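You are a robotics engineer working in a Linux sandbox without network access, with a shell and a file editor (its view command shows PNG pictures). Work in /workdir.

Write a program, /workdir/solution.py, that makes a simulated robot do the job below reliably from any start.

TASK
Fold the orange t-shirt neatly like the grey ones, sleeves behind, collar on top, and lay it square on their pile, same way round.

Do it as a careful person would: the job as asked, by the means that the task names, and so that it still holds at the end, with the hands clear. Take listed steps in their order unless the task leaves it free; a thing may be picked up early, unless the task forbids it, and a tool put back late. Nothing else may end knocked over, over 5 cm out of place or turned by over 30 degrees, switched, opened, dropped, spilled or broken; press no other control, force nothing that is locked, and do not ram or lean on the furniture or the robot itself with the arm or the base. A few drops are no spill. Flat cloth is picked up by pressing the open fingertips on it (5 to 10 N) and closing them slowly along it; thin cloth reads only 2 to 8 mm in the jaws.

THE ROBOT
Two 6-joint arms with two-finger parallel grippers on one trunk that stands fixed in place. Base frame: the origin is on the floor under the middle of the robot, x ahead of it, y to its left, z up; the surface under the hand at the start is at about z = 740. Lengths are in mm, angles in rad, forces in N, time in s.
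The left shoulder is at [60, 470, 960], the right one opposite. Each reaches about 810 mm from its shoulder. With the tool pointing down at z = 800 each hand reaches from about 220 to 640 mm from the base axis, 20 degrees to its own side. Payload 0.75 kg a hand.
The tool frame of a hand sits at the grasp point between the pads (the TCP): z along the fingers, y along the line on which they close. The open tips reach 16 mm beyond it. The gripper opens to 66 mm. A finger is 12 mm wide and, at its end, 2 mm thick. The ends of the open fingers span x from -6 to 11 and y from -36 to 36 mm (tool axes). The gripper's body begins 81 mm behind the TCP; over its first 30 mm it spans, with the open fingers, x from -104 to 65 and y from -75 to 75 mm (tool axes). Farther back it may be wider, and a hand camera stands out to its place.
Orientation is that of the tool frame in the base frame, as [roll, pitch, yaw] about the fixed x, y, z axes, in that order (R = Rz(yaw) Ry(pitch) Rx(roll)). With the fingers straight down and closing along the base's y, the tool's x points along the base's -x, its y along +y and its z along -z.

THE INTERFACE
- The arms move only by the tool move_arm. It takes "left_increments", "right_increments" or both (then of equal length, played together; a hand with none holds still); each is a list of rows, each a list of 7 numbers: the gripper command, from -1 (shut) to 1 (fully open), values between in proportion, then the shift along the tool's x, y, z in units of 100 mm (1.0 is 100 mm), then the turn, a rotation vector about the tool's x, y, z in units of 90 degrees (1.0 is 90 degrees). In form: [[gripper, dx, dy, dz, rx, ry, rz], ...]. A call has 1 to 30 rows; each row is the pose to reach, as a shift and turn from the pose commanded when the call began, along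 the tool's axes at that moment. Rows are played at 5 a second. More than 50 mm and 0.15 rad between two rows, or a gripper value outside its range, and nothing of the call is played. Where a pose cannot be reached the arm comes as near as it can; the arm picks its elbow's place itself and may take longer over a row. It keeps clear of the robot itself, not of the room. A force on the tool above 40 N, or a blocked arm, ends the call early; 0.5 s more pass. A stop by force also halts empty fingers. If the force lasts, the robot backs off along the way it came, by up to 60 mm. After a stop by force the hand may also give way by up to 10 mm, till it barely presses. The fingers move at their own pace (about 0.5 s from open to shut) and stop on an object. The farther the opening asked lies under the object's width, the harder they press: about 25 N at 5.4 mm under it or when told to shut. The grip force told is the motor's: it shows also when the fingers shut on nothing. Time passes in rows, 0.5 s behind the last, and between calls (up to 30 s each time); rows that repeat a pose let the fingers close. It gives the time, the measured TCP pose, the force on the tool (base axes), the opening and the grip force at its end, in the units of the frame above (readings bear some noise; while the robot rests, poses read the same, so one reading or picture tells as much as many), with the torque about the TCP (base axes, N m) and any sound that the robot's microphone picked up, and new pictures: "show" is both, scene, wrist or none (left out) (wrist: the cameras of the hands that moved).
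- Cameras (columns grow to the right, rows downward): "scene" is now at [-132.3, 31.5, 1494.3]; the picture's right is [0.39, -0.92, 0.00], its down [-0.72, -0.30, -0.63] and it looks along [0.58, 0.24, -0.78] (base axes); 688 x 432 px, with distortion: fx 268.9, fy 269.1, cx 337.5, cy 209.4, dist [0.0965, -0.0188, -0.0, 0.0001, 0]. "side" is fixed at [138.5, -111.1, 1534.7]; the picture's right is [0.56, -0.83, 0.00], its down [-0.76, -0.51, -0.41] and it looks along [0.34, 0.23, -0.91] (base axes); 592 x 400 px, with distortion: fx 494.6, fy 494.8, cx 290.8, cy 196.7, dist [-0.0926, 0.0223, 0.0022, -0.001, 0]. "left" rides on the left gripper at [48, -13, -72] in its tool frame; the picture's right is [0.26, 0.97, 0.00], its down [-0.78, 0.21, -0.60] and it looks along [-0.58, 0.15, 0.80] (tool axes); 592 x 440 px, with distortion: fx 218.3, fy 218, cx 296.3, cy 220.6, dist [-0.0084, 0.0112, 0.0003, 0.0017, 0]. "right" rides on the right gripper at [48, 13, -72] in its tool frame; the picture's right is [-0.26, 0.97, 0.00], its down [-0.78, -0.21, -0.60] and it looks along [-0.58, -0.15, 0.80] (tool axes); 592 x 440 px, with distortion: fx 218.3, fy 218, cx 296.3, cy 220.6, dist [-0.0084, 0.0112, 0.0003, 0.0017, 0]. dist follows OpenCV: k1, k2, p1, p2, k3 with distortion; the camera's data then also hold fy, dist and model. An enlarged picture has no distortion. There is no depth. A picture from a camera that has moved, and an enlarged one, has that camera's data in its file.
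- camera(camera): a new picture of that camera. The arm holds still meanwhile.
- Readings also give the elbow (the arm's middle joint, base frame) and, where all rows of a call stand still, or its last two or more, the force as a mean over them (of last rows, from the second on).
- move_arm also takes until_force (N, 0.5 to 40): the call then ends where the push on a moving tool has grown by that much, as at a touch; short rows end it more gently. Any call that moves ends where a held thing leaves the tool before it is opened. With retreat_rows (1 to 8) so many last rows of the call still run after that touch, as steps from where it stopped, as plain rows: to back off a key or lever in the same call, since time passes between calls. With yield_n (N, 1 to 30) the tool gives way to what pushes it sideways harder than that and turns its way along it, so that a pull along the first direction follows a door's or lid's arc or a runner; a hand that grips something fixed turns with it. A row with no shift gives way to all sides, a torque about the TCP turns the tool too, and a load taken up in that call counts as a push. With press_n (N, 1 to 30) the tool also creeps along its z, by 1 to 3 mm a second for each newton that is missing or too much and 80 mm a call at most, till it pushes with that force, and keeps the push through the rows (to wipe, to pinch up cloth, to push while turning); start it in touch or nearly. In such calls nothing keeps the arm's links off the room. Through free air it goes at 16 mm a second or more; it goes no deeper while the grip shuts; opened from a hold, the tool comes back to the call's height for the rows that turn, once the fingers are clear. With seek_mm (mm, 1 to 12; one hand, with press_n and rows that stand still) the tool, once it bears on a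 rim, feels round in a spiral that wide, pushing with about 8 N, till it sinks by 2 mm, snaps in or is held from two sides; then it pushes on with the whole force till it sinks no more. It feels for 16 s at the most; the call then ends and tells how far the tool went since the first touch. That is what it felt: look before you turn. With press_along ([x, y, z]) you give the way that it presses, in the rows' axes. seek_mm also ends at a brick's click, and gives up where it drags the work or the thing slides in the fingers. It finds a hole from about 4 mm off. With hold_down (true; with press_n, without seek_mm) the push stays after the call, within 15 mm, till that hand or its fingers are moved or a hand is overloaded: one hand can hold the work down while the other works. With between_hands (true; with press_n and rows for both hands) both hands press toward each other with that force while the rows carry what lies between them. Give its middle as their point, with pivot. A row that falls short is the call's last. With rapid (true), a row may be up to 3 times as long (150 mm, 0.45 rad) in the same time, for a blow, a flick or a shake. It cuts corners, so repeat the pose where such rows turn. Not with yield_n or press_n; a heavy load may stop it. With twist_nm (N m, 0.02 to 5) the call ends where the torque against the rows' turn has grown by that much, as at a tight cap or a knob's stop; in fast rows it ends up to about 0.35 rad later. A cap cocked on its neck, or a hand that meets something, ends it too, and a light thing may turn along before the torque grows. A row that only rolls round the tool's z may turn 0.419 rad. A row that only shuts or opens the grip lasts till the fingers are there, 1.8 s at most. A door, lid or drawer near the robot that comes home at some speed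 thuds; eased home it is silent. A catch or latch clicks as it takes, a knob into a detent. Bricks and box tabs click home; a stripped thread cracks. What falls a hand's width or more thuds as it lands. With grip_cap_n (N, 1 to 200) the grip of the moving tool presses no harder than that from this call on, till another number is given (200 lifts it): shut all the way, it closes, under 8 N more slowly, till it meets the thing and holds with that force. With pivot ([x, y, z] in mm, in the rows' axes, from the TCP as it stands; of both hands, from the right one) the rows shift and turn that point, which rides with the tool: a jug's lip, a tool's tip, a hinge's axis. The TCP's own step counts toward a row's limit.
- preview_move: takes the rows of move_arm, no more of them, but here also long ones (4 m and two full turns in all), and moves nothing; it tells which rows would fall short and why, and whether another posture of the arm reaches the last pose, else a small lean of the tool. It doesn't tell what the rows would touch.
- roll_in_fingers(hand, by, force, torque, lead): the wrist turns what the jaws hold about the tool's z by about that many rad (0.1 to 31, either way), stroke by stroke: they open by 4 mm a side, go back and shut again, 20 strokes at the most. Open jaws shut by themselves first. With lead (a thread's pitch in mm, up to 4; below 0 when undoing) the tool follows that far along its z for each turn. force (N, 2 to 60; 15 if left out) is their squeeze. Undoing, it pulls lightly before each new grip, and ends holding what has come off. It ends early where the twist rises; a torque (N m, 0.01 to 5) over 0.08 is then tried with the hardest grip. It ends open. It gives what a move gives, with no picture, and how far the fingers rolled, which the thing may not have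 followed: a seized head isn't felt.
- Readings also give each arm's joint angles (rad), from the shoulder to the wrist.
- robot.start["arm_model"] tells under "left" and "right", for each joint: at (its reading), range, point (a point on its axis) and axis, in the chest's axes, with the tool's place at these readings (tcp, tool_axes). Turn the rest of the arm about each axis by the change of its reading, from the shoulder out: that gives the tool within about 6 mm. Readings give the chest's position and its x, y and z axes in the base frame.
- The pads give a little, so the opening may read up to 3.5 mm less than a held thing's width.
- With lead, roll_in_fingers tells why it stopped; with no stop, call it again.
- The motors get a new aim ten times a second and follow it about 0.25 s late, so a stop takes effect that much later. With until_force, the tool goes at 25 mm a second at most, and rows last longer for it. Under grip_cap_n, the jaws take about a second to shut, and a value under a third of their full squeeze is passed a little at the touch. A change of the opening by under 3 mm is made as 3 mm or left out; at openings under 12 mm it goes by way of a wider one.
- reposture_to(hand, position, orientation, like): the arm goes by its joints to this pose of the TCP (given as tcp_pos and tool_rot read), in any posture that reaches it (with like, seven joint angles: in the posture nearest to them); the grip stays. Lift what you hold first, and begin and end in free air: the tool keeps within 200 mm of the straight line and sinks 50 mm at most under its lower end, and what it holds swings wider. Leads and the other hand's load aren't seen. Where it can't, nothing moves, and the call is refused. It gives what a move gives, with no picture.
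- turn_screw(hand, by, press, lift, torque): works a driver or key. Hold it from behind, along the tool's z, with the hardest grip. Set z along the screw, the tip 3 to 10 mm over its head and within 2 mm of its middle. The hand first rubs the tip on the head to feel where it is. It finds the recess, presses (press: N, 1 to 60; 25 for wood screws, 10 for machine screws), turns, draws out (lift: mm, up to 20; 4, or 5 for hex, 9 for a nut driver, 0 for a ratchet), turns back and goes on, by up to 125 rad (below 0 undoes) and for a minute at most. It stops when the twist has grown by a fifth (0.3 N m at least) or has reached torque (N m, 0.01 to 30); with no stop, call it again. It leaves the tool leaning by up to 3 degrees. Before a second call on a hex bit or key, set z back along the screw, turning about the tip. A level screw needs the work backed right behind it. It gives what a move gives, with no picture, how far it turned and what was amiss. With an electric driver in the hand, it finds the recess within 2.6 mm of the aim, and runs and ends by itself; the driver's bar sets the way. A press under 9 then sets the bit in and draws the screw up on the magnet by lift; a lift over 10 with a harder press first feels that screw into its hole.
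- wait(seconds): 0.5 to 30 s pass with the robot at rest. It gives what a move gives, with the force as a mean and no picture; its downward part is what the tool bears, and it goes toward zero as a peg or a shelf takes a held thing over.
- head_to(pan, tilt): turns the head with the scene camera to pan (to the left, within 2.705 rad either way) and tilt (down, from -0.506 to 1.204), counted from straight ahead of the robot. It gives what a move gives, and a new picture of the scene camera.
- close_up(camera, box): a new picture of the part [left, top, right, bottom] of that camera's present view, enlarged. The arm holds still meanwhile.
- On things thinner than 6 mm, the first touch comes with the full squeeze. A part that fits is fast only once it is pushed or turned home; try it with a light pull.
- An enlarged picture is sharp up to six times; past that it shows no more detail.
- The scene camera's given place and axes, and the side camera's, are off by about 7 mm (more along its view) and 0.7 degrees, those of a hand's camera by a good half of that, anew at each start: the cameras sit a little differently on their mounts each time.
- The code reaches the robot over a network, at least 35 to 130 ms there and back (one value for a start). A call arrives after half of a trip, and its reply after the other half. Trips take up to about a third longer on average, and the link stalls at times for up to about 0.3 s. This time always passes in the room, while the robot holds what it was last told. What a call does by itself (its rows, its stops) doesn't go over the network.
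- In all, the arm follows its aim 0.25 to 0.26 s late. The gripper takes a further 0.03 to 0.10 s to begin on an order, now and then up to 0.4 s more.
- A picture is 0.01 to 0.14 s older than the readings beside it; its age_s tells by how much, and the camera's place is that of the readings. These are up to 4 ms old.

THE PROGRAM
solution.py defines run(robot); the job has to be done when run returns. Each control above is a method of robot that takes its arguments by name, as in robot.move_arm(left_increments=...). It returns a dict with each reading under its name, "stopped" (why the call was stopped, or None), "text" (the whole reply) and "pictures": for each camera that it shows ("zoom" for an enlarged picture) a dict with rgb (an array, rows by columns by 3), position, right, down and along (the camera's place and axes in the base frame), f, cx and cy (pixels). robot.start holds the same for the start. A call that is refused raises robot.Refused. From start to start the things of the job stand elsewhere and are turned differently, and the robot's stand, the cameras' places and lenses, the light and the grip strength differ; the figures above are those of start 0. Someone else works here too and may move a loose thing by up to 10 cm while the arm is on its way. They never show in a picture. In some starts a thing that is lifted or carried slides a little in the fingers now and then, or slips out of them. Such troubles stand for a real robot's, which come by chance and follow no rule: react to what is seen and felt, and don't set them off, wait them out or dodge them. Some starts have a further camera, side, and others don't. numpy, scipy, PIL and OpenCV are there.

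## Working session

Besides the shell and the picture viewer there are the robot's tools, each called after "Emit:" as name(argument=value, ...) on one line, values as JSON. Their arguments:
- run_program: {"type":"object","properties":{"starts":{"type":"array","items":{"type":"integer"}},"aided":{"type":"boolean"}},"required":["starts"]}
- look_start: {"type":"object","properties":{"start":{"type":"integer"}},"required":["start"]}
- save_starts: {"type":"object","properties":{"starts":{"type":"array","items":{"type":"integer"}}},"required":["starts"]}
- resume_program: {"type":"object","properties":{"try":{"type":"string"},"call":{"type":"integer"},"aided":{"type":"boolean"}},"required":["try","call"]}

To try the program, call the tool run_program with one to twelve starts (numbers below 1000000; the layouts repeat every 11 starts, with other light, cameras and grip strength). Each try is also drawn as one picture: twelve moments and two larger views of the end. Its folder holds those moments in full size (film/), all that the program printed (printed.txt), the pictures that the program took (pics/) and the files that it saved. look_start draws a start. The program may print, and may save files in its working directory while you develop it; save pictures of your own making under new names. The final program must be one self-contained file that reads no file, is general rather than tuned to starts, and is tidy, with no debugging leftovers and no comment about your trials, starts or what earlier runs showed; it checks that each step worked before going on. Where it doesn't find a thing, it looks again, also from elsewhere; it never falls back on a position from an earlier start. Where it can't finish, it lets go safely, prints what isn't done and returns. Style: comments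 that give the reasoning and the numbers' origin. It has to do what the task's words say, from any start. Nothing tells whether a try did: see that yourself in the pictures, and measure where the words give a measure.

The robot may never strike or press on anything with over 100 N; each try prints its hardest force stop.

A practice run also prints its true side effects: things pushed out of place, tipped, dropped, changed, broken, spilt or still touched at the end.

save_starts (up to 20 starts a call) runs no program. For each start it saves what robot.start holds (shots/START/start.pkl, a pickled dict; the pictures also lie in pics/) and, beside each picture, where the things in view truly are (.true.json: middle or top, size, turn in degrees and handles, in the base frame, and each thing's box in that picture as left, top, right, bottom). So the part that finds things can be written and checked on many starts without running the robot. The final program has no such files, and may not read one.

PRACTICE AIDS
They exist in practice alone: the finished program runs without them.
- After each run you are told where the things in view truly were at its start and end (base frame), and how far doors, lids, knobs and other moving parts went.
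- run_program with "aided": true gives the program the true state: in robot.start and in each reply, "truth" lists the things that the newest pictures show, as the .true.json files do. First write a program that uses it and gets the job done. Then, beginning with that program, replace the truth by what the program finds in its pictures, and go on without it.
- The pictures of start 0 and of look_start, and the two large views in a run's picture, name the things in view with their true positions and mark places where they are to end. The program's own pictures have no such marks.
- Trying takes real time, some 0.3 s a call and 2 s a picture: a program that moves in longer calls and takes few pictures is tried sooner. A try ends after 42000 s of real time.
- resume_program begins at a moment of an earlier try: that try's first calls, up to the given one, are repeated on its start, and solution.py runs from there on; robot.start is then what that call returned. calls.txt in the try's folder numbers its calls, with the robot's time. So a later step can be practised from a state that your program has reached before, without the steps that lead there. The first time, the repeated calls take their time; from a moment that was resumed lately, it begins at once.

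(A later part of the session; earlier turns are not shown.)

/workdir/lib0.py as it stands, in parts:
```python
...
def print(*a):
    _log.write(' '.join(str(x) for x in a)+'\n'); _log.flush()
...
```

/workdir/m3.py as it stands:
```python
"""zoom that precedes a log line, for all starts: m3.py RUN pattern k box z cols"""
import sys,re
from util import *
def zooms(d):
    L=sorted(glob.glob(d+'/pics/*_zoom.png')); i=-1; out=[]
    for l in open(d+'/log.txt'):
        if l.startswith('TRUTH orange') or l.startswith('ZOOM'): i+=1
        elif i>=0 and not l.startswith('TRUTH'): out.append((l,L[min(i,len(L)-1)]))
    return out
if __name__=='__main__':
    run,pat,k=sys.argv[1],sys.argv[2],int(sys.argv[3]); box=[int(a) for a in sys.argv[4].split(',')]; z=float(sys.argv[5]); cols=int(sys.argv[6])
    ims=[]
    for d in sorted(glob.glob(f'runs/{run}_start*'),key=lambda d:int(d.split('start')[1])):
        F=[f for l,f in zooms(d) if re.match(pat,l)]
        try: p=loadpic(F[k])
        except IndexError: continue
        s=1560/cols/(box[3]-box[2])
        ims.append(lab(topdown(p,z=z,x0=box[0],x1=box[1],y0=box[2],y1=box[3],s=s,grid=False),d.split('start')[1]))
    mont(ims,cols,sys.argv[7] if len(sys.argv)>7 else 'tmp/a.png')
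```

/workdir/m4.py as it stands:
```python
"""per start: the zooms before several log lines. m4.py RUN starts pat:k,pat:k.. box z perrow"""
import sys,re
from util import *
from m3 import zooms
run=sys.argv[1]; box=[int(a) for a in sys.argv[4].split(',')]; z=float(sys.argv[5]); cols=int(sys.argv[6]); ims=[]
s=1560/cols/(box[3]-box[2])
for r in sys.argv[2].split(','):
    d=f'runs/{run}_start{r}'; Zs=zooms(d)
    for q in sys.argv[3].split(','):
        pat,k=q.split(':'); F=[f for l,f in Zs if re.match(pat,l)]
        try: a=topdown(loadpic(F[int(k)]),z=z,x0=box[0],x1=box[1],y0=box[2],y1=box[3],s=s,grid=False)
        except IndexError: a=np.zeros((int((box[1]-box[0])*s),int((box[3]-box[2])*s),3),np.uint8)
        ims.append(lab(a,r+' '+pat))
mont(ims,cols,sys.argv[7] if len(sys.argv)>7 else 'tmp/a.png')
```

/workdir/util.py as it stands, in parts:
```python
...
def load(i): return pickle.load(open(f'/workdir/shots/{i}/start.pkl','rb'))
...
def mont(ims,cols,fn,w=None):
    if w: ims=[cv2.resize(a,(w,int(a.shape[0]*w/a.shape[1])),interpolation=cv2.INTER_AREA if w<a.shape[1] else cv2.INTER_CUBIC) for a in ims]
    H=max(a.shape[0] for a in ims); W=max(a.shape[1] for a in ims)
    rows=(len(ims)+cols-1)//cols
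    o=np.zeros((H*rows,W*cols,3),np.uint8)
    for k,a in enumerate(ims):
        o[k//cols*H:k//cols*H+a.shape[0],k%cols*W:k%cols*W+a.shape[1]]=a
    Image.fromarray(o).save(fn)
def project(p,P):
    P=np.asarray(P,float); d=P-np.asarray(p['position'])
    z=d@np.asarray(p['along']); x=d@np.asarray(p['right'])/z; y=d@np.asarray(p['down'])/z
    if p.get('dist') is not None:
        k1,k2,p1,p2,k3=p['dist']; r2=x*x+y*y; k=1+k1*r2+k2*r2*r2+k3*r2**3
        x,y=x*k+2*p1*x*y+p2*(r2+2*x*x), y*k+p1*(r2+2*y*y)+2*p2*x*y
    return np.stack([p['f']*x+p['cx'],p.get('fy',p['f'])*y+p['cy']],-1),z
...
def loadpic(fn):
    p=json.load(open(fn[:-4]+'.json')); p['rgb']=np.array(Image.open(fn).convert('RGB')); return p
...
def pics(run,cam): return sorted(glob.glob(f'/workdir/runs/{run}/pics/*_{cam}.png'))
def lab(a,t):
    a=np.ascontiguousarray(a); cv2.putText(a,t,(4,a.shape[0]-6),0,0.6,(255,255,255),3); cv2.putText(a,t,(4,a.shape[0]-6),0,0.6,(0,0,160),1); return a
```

```bash
cd /workdir; grep -v TRUTH runs/009_start9/log.txt | sed -n 1,62p | cut -c1-130; python3 - <<'EOF'
from util import *
ims=[]
for s in (10,4,9,54,32,0):
    L=pics(f'009_start{s}','side')
    for f in (L[1],L[2],L[3]): 
        a=loadpic(f)['rgb']; ims.append(lab(a,str(s)))
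mont(ims,6,'tmp/a.png',260*1)
ims=[]
for s in (10,4,9,54,32,0):
    L=pics(f'009_start{s}','side'); p=loadpic(L[3]); uv,_=project(p,[350,300,790]); u,v=uv.astype(int)
    a=np.pad(p['rgb'],((200,200),(200,200),(0,0)))[v+200-110:v+200+110,u+200-130:u+200+130]
    ims.append(lab(cv2.resize(a,None,fx=2,fy=2,interpolation=cv2.INTER_CUBIC),str(s)))
mont(ims,3,'tmp/b.png')
EOF
```

```text
{'spS': 6, 'dS': 44, 'swF': 10, 'hX2': 55, 'tP': 4, 'tA': 10}
park     t=3.6 l p=[333.7 540.6 995.4] e=[ 3.7  0.6 -4.6] tilt=1 F=[5.  1.  1.6] w=66.0 ff=0.1
park     t=3.6 r p=[ 330.1 -440.2  999. ] e=[ 0.1 -0.2 -1. ] tilt=1 F=[4.7 0.2 2.1] w=66.0 ff=0.1
shirt F(259,74,3.1) 0.9992442118619472 1.0
above    t=7.9 l p=[613.  219.9 762.5] e=[-1. -2.  1.] tilt=17 F=[-6.4  2.9  1.4] w=51.0 ff=0.1
above    t=7.9 r p=[627.  -34.3 767.3] e=[-0.9 -0.6  2.8] tilt=39 F=[-6.5 -4.5  3.2] w=51.0 ff=0.0
   changed 0
   offset left [-4. -4.  0.] 0.99 23778
   offset right [-16.  -8.   0.] 0.979 26974
level    t=9.1 l p=[614.3 219.2 761.1] e=[-0.3 -3.9  4.2] tilt=17 F=[0.1 0.7 2.5] w=51.0 ff=0.1
level    t=9.1 r p=[626.9 -34.1 758.9] e=[-1.4 -0.7  0.2] tilt=39 F=[-10.4  -6.9   3.2] w=51.0 ff=0.1
press    t=11.2 l p=[615.8 219.7 745.5] e=[ 1.2 -3.3  6.6] tilt=18 F=[ 0.5 -0.4  4. ] w=47.9 ff=0.2
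press    t=11.2 r p=[629.3 -30.7 746.6] e=[0.9 2.7 5.9] tilt=40 F=[-8.3 -6.5  5.4] w=47.8 ff=0.1
   offset left [-8. -1.  0.] 0.995 19599
   miss left [-9.8  1.1  0. ]
   offset right [-23. -16.   0.] 0.976 20114
   miss right [-24.4 -19.1   0. ]
scene shift [-15.5  -8.5   0. ] {'left': array([-8., -1.,  0.]), 'right': array([-23., -16.,   0.])}
slide    t=13.0 l p=[642.5 210.9 745.7] e=[-19.4   0.3   6.8] tilt=17 F=[-5.9  2.7  6.6] w=47.8 ff=0.1
slide    t=13.0 r p=[639.5 -32.6 746.2] e=[-23.2  14.9   5.5] tilt=41 F=[-6.3 -5.3  3.6] w=47.9 ff=0.7
rise     t=14.9 l p=[603.5 231.  823.6] e=[-21.6   4.6 -15.3] tilt=16 F=[ 9.8 -4.9 -2.2] w=50.9 ff=0.1
rise     t=14.9 r p=[607.7 -60.1 826. ] e=[-22.3  10.4 -14.8] tilt=39 F=[10.   7.7 -3.4] w=51.0 ff=0.0
park     t=17.9 l p=[306.7 534.  996.6] e=[-23.3  -6.   -3.4] tilt=1 F=[3.7 1.6 0.6] w=64.7 ff=0.1
park     t=17.9 r p=[ 328.4 -441.7 1004.2] e=[-1.6 -1.7  4.2] tilt=1 F=[4.2 0.3 1.7] w=66.0 ff=0.1
shirt F(262,82,-0.3) 1.0
   corner left [0.9 0.8 0. ]
   corner right [-1.   2.9  0. ]
above    t=22.4 l p=[259.2 -79.5 762.8] e=[-12.   -3.5   1.5] tilt=6 F=[-1.4  3.7  1.6] w=52.7 ff=0.1
above    t=22.4 r p=[ 583.5 -154.9  769. ] e=[-14.9   8.1   6.5] tilt=13 F=[2.3 0.1 2. ] w=50.0 ff=0.0
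   changed 0
   offset left [8. 9. 0.] 0.998 11868
   offset right [5. 1. 0.] 0.983 12033
level    t=23.7 l p=[274.1 -63.6 743.9] e=[-12.4   1.4 -12.6] tilt=6 F=[  3.2 -10.6  -1. ] w=52.8 ff=0.7
level    t=23.7 r p=[ 594.1 -160.   755.9] e=[-18.3   6.8   1.3] tilt=12 F=[-10.9  -5.5   1.6] w=50.0 ff=0.1
press    t=25.2 l p=[275.9 -68.2 743.7] e=[-10.5  -3.3   5.2] tilt=6 F=[-1.3  1.8  6.6] w=52.3 ff=0.0
press    t=25.2 r p=[ 595.8 -159.   743.1] e=[-16.6   7.9   6.5] tilt=12 F=[-10.1  -5.5   5.3] w=50.0 ff=0.0
trim     t=26.4 r p=[ 596.7 -158.2  743. ] e=[-15.7   8.7   8.3] tilt=13 F=[-8.7 -4.9  6.7] w=50.0 ff=0.0
   offset left [ 8. 10.  0.] 0.998 9960
   miss left [3.3 2.3 0. ]
   offset right [10.  3.  0.] 0.983 10629
   miss right [11.8 -1.9  0. ]
hop      t=28.1 r p=[ 605.4 -161.1  757.8] e=[-18.8   7.7   3.1] tilt=12 F=[-10.5  -5.7   1.8] w=50.0 ff=0.1
press    t=29.6 r p=[ 608.1 -159.4  742.8] e=[-16.1   9.4   8.1] tilt=12 F=[-11.2  -5.5   5.9] w=50.0 ff=0.1
   offset right [7. 0. 0.] 0.985 10516
   miss right [-2.6 -3.7  0. ]
pinch    t=32.7 l p=[295.3 -44.9 750.7] e=[-13.1   1.8 -13.8] tilt=6 F=[  4.4 -10.4  -3.3] w=0.0 ff=16.5
pinch    t=32.7 r p=[ 594.2 -138.2  744.4] e=[-21.    4.  -16.3] tilt=12 F=[ 6.6  3.8 -3.7] w=3.8 ff=5.7
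MISSED ['left']
release  t=35.0 l p=[292.5 -44.4 917.8] e=[ -9.    1.8 -16.4] tilt=6 F=[ 0.3  0.1 -2.5] w=21.6 ff=0.0
above    t=36.8 l p=[262.3 -76.5 766.9] e=[-11.2  -2.4   5.3] tilt=6 F=[ 0.  -2.3  1.8] w=57.4 ff=0.2
   offset left [20.  9.  0.] 0.976 12029
level    t=37.6 l p=[290.  -64.6 759. ] e=[-10.3  -0.9   4.6] tilt=6 F=[ 1.  -0.8  1.6] w=57.4 ff=0.1
press    t=39.2 l p=[290.  -64.6 743.9] e=[-10.3  -0.9   7.5] tilt=6 F=[-4.5 10.7  9.8] w=56.8 ff=0.0
   offset left [20.  7.  0.] 0.969 10049
   miss left [ 3.6 -2.5  0. ]
pinch    t=42.2 l p=[310.3 -40.7 745.1] e=[-14.2   2.9 -17.3] tilt=6 F=[ 3.4 -7.7 -3.9] w=2.5 ff=21.0
drag     t=44.5 r p=[ 599.7 -252.3  746.4] e=[-19.1   9.1 -12.6] tilt=1 F=[ 4.8  2.3 -3. ] w=3.8 ff=6.0
drag     t=44.5 l p=[ 323.8 -172.8  754.7] e=[-6.5  0.8 -4.3] tilt=30 F=[-5.3 11.4  1.8] w=2.4 ff=21.2
arc      t=47.4 r p=[595.9  -4.5 761. ] e=[-23.    6.2  -2. ] tilt=42 F=[-7.5 -6.8  2.6] w=3.8 ff=6.0
arc      t=47.4 l p=[317.2 -76.5 746.5] e=[-13.1   2.  -12.5] tilt=9 F=[  4.6 -10.8   1.7] w=2.4 ff=21.1
release  t=59.2 l p=[316.  -58.1 840.1] e=[-12.2  -3.7 -78.9] tilt=8 F=[ 1.4 -0.4 -4. ] w=22.2 ff=0.1
release  t=59.2 r p=[571.3  -4.6 862.5] e=[-11.4  15.1 -42.7] tilt=42 F=[ 9.2  7.8 -2.2] w=21.8 ff=0.0
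```

View /workdir/tmp/b.png

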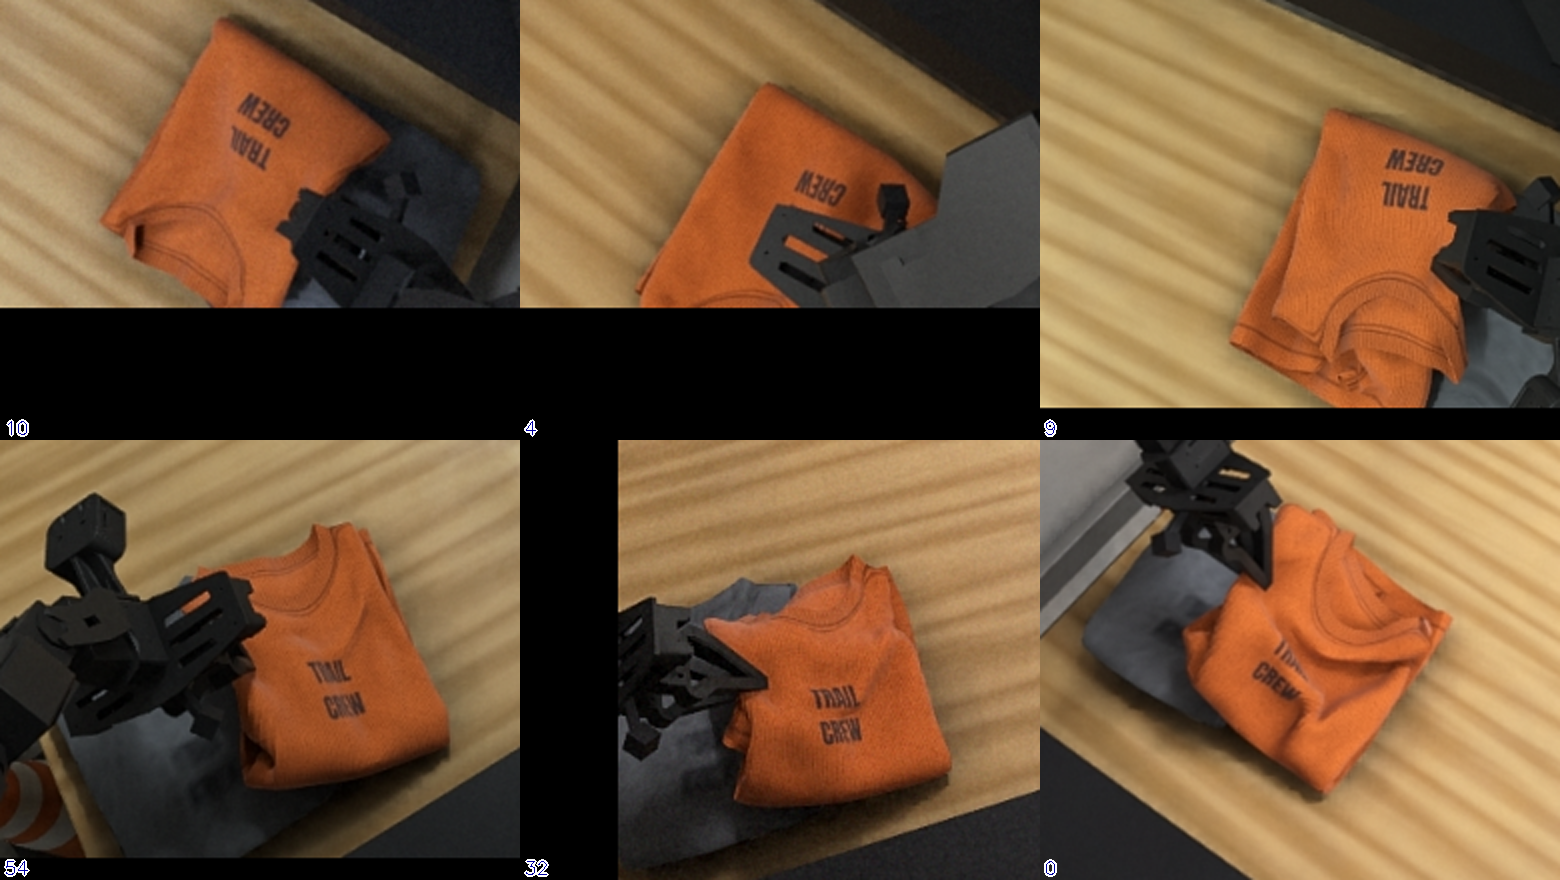

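```bash
cd /workdir; python3 - <<'EOF'
from util import *
ims=[];ims2=[]
for s in (10,21,32,43,54,65,76,2,0,1,4,9):
    L=pics(f'009_start{s}','side'); p=loadpic(L[1]); uv,_=project(p,[340,30 if s in(0,1,4,9) else 70,850]); u,v=uv.astype(int)
    a=np.pad(p['rgb'],((200,200),(200,200),(0,0)))[v+200-115:v+200+115,u+200-130:u+200+130]
    ims.append(lab(cv2.resize(a,None,fx=1.5,fy=1.5,interpolation=cv2.INTER_CUBIC),str(s)))
    n=int(L[1][-12:-9]); ims2.append(lab(loadpic(f'runs/009_start{s}/pics/{n-1:03d}_left.png')['rgb'],str(s)))
mont(ims,4,'tmp/a.png'); mont(ims2,4,'tmp/b.png',390)
EOF
python3 m4.py 009 10,21,32,43,0,1 lay:0,release:2 150,760,-250,350 745 6 tmp/c.png
```

```text
(no output)
```

View /workdir/tmp/a.png

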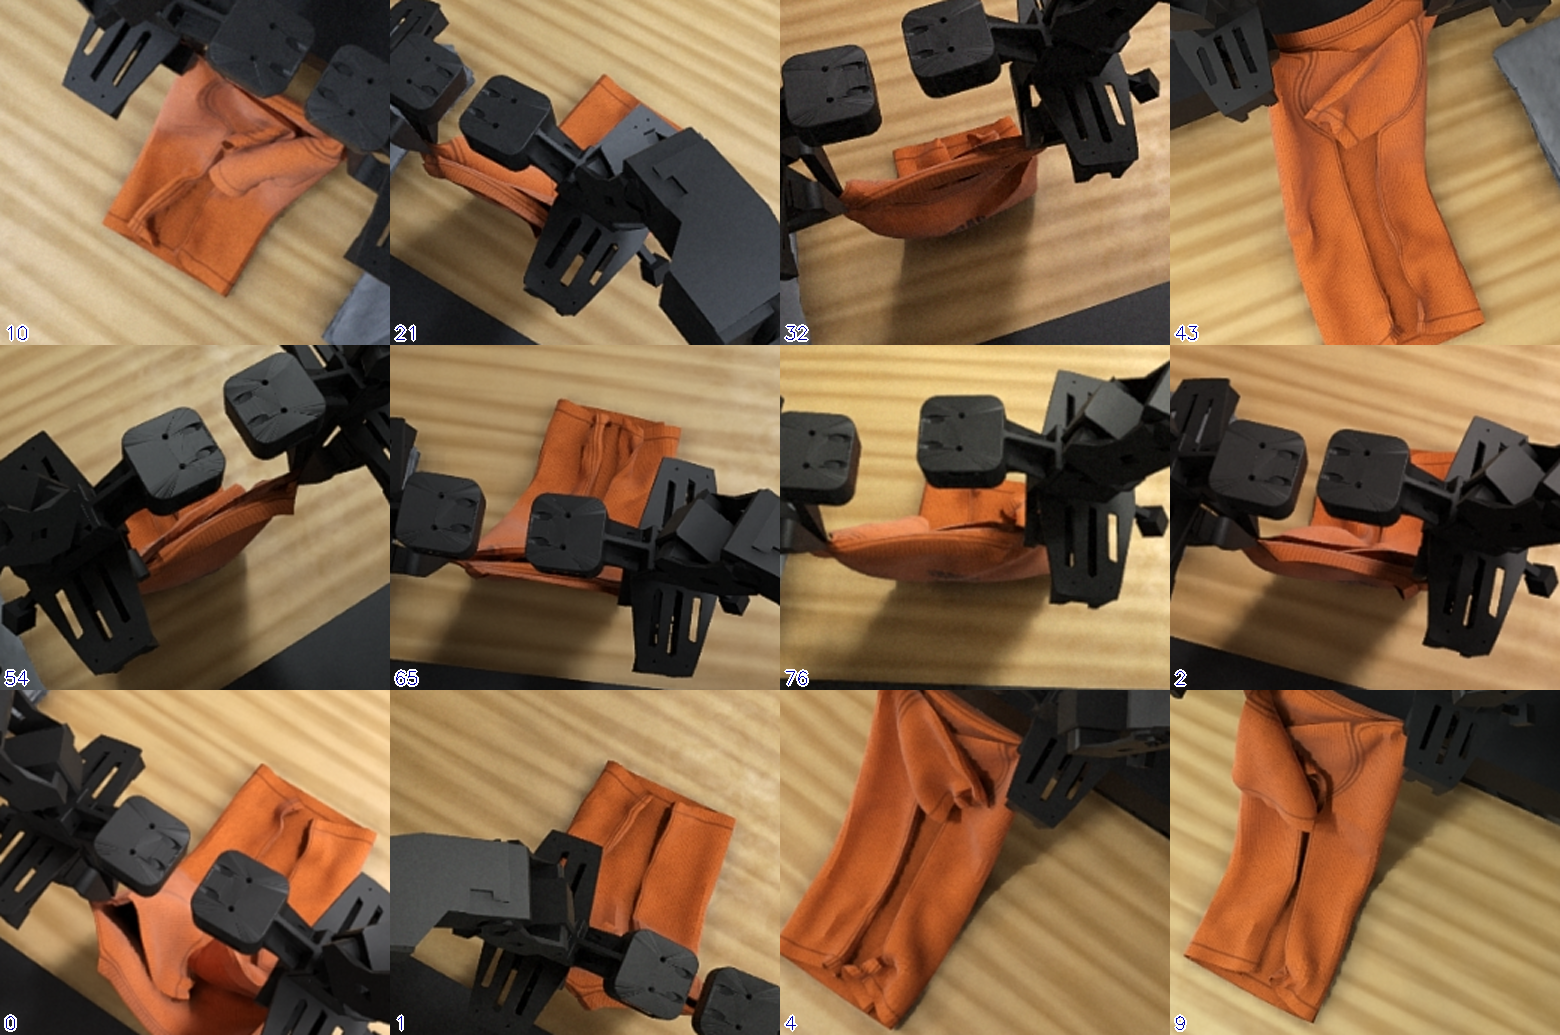

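View /workdir/tmp/b.png

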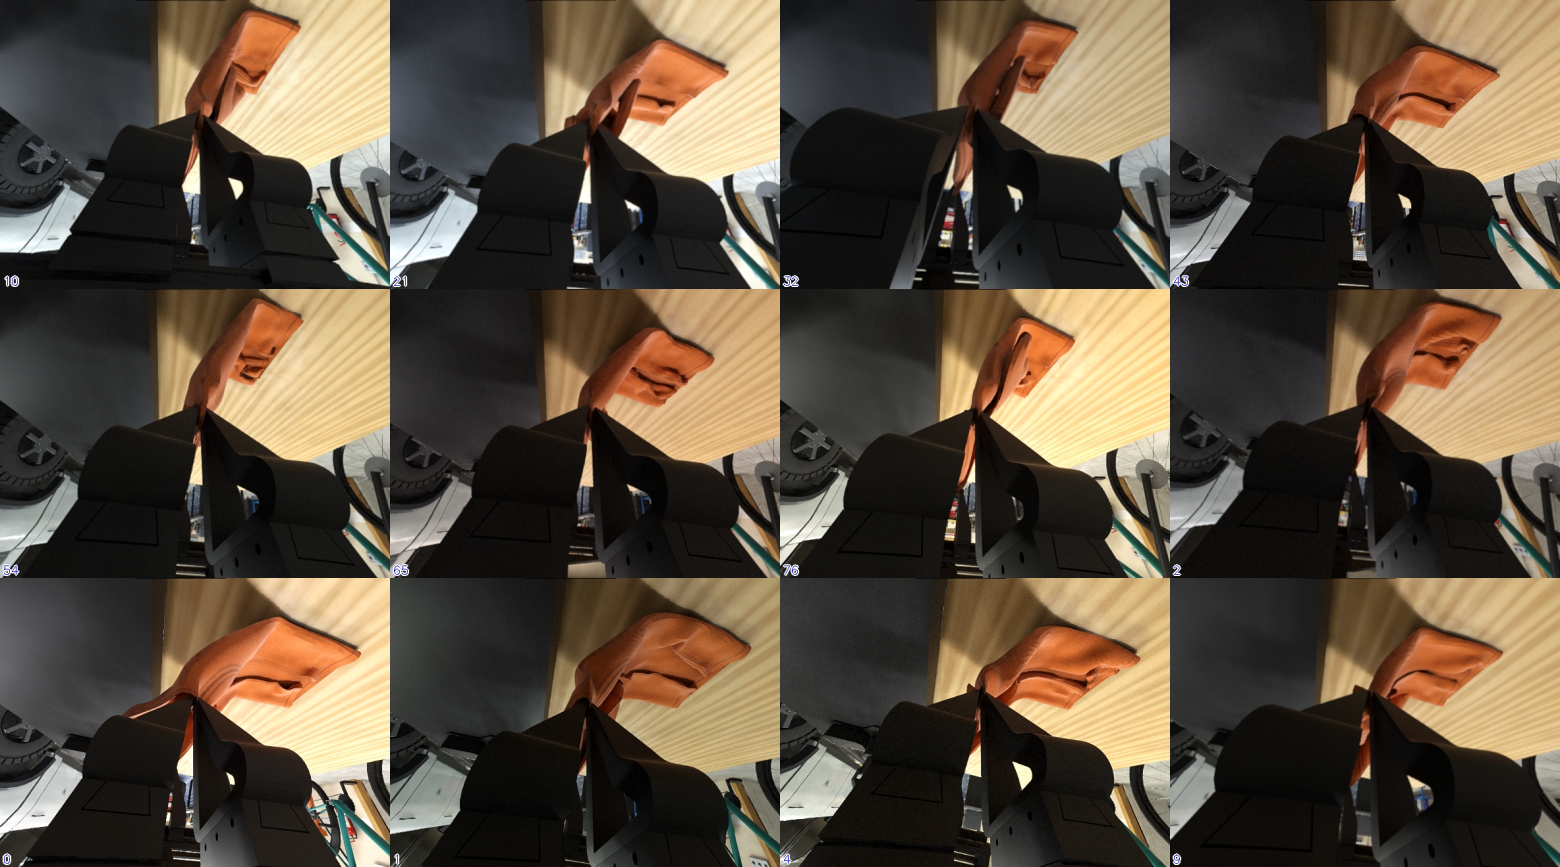

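View /workdir/tmp/c.png

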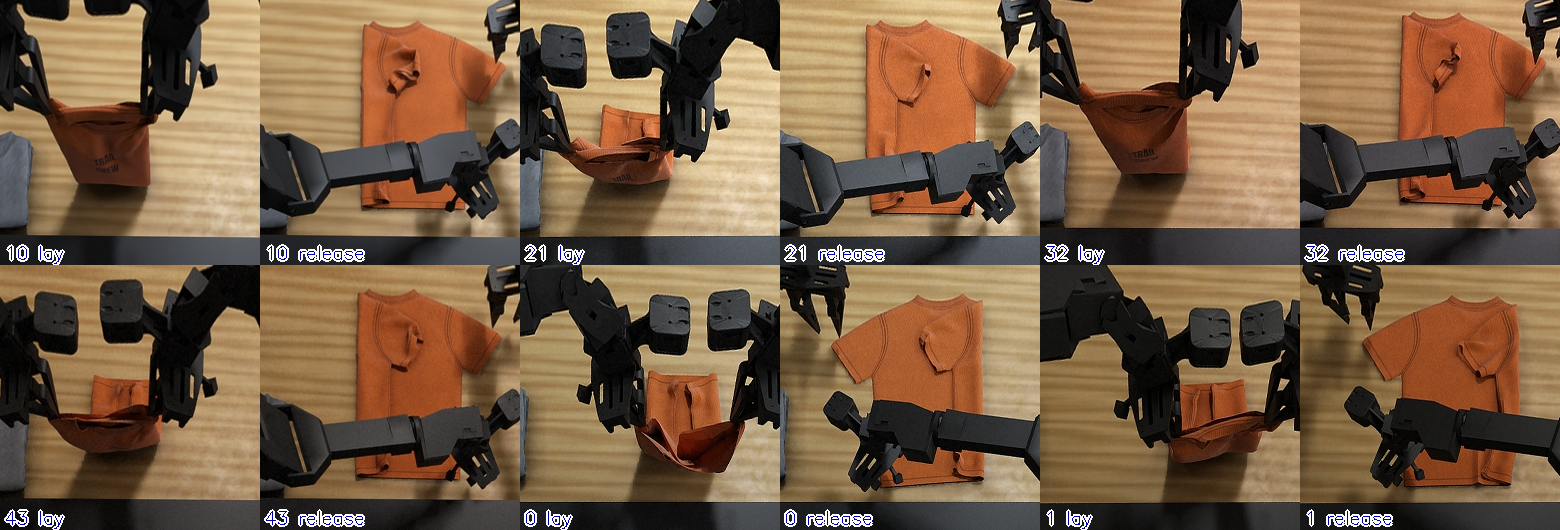

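```bash
cd /workdir; python3 - <<'EOF'
from util import *
import re
np.set_printoptions(precision=3,suppress=True,linewidth=200)
m=load(0)['arm_model']['right']
print({k:(v if k!='joints' else '') for k,v in m.items()} if isinstance(m,dict) and 'joints' in m else m)
for j in m.get('joints',[]): print(j)
for s in (10,21,32,43,54,65,76,2,0,1,4,9):
    L=open(f'runs/009_start{s}/log.txt').read().split('\n')
    i=[k for k,l in enumerate(L) if l.startswith('   grasp')][0]
    off=[l.split('offset ')[1].split(']')[0]+']' for l in L[i-14:i] if 'offset' in l][-2:]
    pr=[re.search(r'(\w) p=\[.*? ([\d.]+) *\]',l).groups() for l in L[i-22:i] if l.startswith(('press','trim'))][-2:]
    w=[re.search(r'w=(\S+) ff=(\S+)',l).groups() for l in L[i-2:i]]
    print(s,L[i][3:14],off,pr,w,[l[12:22] for l in L if l.startswith('   shoulder')])
EOF
grep -v TRUTH runs/009_start65/log.txt | grep "offset\|shift\|^arc\|^drag" | head -24 | cut -c1-110
```

```text
{'at': [0.91717, 0.33353, 0.0, 1.22784, -0.0007, 1.5975, 0.91054], 'range': [[-3.05433, 3.05433], [-1.81514, 1.22173], [0.0, 0.0], [0.03491, 3.10669], [-3.05433, 3.05433], [-1.8326, 2.19911], [-3.05433, 3.05433]], 'point': [[60.0, -470.0, -48.1], [60.0, -470.0, 0.0], [60.0, -470.0, 0.0], [153.9, -347.4, 264.0], [275.5, -188.6, 265.8], [336.3, -109.2, 266.8], [335.3, -110.7, 162.0]], 'axis': [[0.0, 0.0, 1.0], [-0.7939, 0.608, 0.0], [0.0, 0.0, 0.0], [-0.7939, 0.608, 0.0], [0.608, 0.7939, 0.0093], [-0.7939, 0.608, -0.0007], [-0.01, -0.0141, -0.9999]], 'slides': [False, False, False, False, False, False, False], 'tcp': [334.4, -112.0, 67.1], 'tool_axes': [[-0.9999, -0.0059, 0.0093], [-0.006, 0.9999, -0.0141], [-0.0092, -0.0141, -0.9999]]}
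10 grasp 48.83 ['right [15. -4.  0.]', 'left [14. 15.  0.]'] [('r', '740.7'), ('l', '747.2')] [('3.9', '28.2'), ('4.8', '4.5')] ['left 14.0', 'right 14.0']
21 grasp 49.71 ['right [7. 4. 0.]', 'left [ 6. 20.  0.]'] [('l', '747.'), ('l', '747.')] [('3.2', '33.0'), ('6.1', '5.5')] ['left 14.0', 'right 14.0']
32 grasp 50.36 ['left [14. 24.  0.]', 'right [21. -1.  0.]'] [('l', '746.2'), ('r', '741.')] [('5.4', '3.3'), ('4.2', '22.6')] ['left 14.0', 'right 14.0']
43 grasp 50.42 ['right [-1.  0.  0.]', 'left [-3. 18.  0.]'] [('r', '741.3'), ('l', '747.4')] [('2.1', '23.2'), ('3.4', '22.8')] ['left 14.0', 'right 14.0']
54 grasp 49.58 ['left [13. 24.  0.]', 'right [12.  4.  0.]'] [('l', '747.1'), ('r', '740.')] [('3.9', '32.8'), ('5.9', '4.9')] ['left 14.0', 'right 14.0']
65 grasp 46.30 ['left [ 4. 48.  0.]', 'right [ 6. 35.  0.]'] [('l', '748.4'), ('r', '742.6')] [('4.6', '6.2'), ('3.0', '27.8')] ['left 14.0', 'right 14.0']
76 grasp 51.41 ['right [12. 19.  0.]', 'right [13. 21.  0.]'] [('r', '742.5'), ('r', '742.3')] [('3.2', '32.9'), ('6.8', '4.1')] ['left 14.0', 'right 14.0']
2 grasp 51.93 ['left [ 1. -4.  0.]', 'right [11. -4.  0.]'] [('l', '743.5'), ('r', '747.')] [('3.6', '33.2'), ('2.8', '24.2')] ['left 14.0', 'right 14.0']
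0 grasp 54.04 ['left [-3. -4.  0.]', 'right [-3. 11.  0.]'] [('r', '746.5'), ('l', '743.8')] [('1.9', '25.1'), ('1.9', '25.3')] ['left 14.0', 'right 14.0']
1 grasp 52.30 ['left [-16. -14.   0.]', 'right [ -7. -11.   0.]'] [('r', '748.9'), ('l', '744.4')] [('1.9', '31.4'), ('4.4', '30.1')] ['left 14.0', 'right 14.0']
4 grasp 52.52 ['left [ 5. -6.  0.]', 'right [ 14. -19.   0.]'] [('r', '746.3'), ('r', '744.6')] [('3.5', '28.9'), ('6.2', '5.1')] ['left 14.0', 'right 14.0']
9 grasp 56.76 ['left [19. 12.  0.]', 'right [ 12. -12.   0.]'] [('r', '745.3'), ('r', '745.2')] [('3.5', '20.5'), ('4.3', '21.1')] ['left 14.0', 'right 14.0']
   offset left [ 13. -42.   0.] 0.979 26218
   offset right [-25. -17.   0.] 0.988 25036
   offset left [  8. -46.   0.] 0.975 21884
   offset right [-23. -13.   0.] 0.982 18517
scene shift [ -7.5 -29.5   0. ] {'left': array([  8., -46.,   0.]), 'right': array([-23., -13.,   0.])}
   offset left [ 0. 30.  0.] 0.901 11429
   offset right [ 2. 23.  0.] 0.999 12026
   offset left [-2. 58.  0.] 0.991 9280
   offset right [12. 41.  0.] 0.997 9339
   offset left [-3. 60.  0.] 0.993 9025
   offset right [14. 42.  0.] 0.998 9696
drag     t=37.6 l p=[610.1 329.5 759.9] e=[-1.  -2.9  0.9] tilt=1 F=[-10.5   2.6   1.6] w=3.0 ff=3.2
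drag     t=37.6 r p=[315.  227.6 761.6] e=[-3.4 -3.3  2.6] tilt=49 F=[-2.6 -3.   3.2] w=3.0 ff=6.2
arc      t=41.0 l p=[609.4  59.9 761.8] e=[-1.7  0.3 -1.2] tilt=30 F=[-9.   7.5  2.5] w=2.8 ff=4.0
arc      t=41.0 r p=[314.8 117.8 756.4] e=[-3.6 -1.3 -2.6] tilt=29 F=[ 2.7  6.8 -1. ] w=3.0 ff=6.5
   offset left [-1. 30.  0.] 0.917 12123
   offset right [ 8. 30.  0.] 0.986 11303
   offset left [-3. 51.  0.] 0.996 9813
   offset right [-3. 43.  0.] 0.996 10339
   offset left [-3. 49.  0.] 0.991 10174
   offset right [-3. 42.  0.] 0.991 9924
drag     t=67.0 l p=[ 308.5 -138.7  758.9] e=[ 3.4  2.4 -0.1] tilt=19 F=[-5.5 11.9  1.4] w=3.7 ff=5.8
drag     t=67.0 r p=[ 603.5 -227.9  743.4] e=[ -8.   -1.2 -15.6] tilt=2 F=[12.5  6.1 -3.2] w=3.0 ff=3.0
arc      t=70.2 l p=[306.  -28.9 763.9] e=[ 0.9 -2.1  4.9] tilt=30 F=[ 1.2 -1.3  1.1] w=3.7 ff=6.0
```

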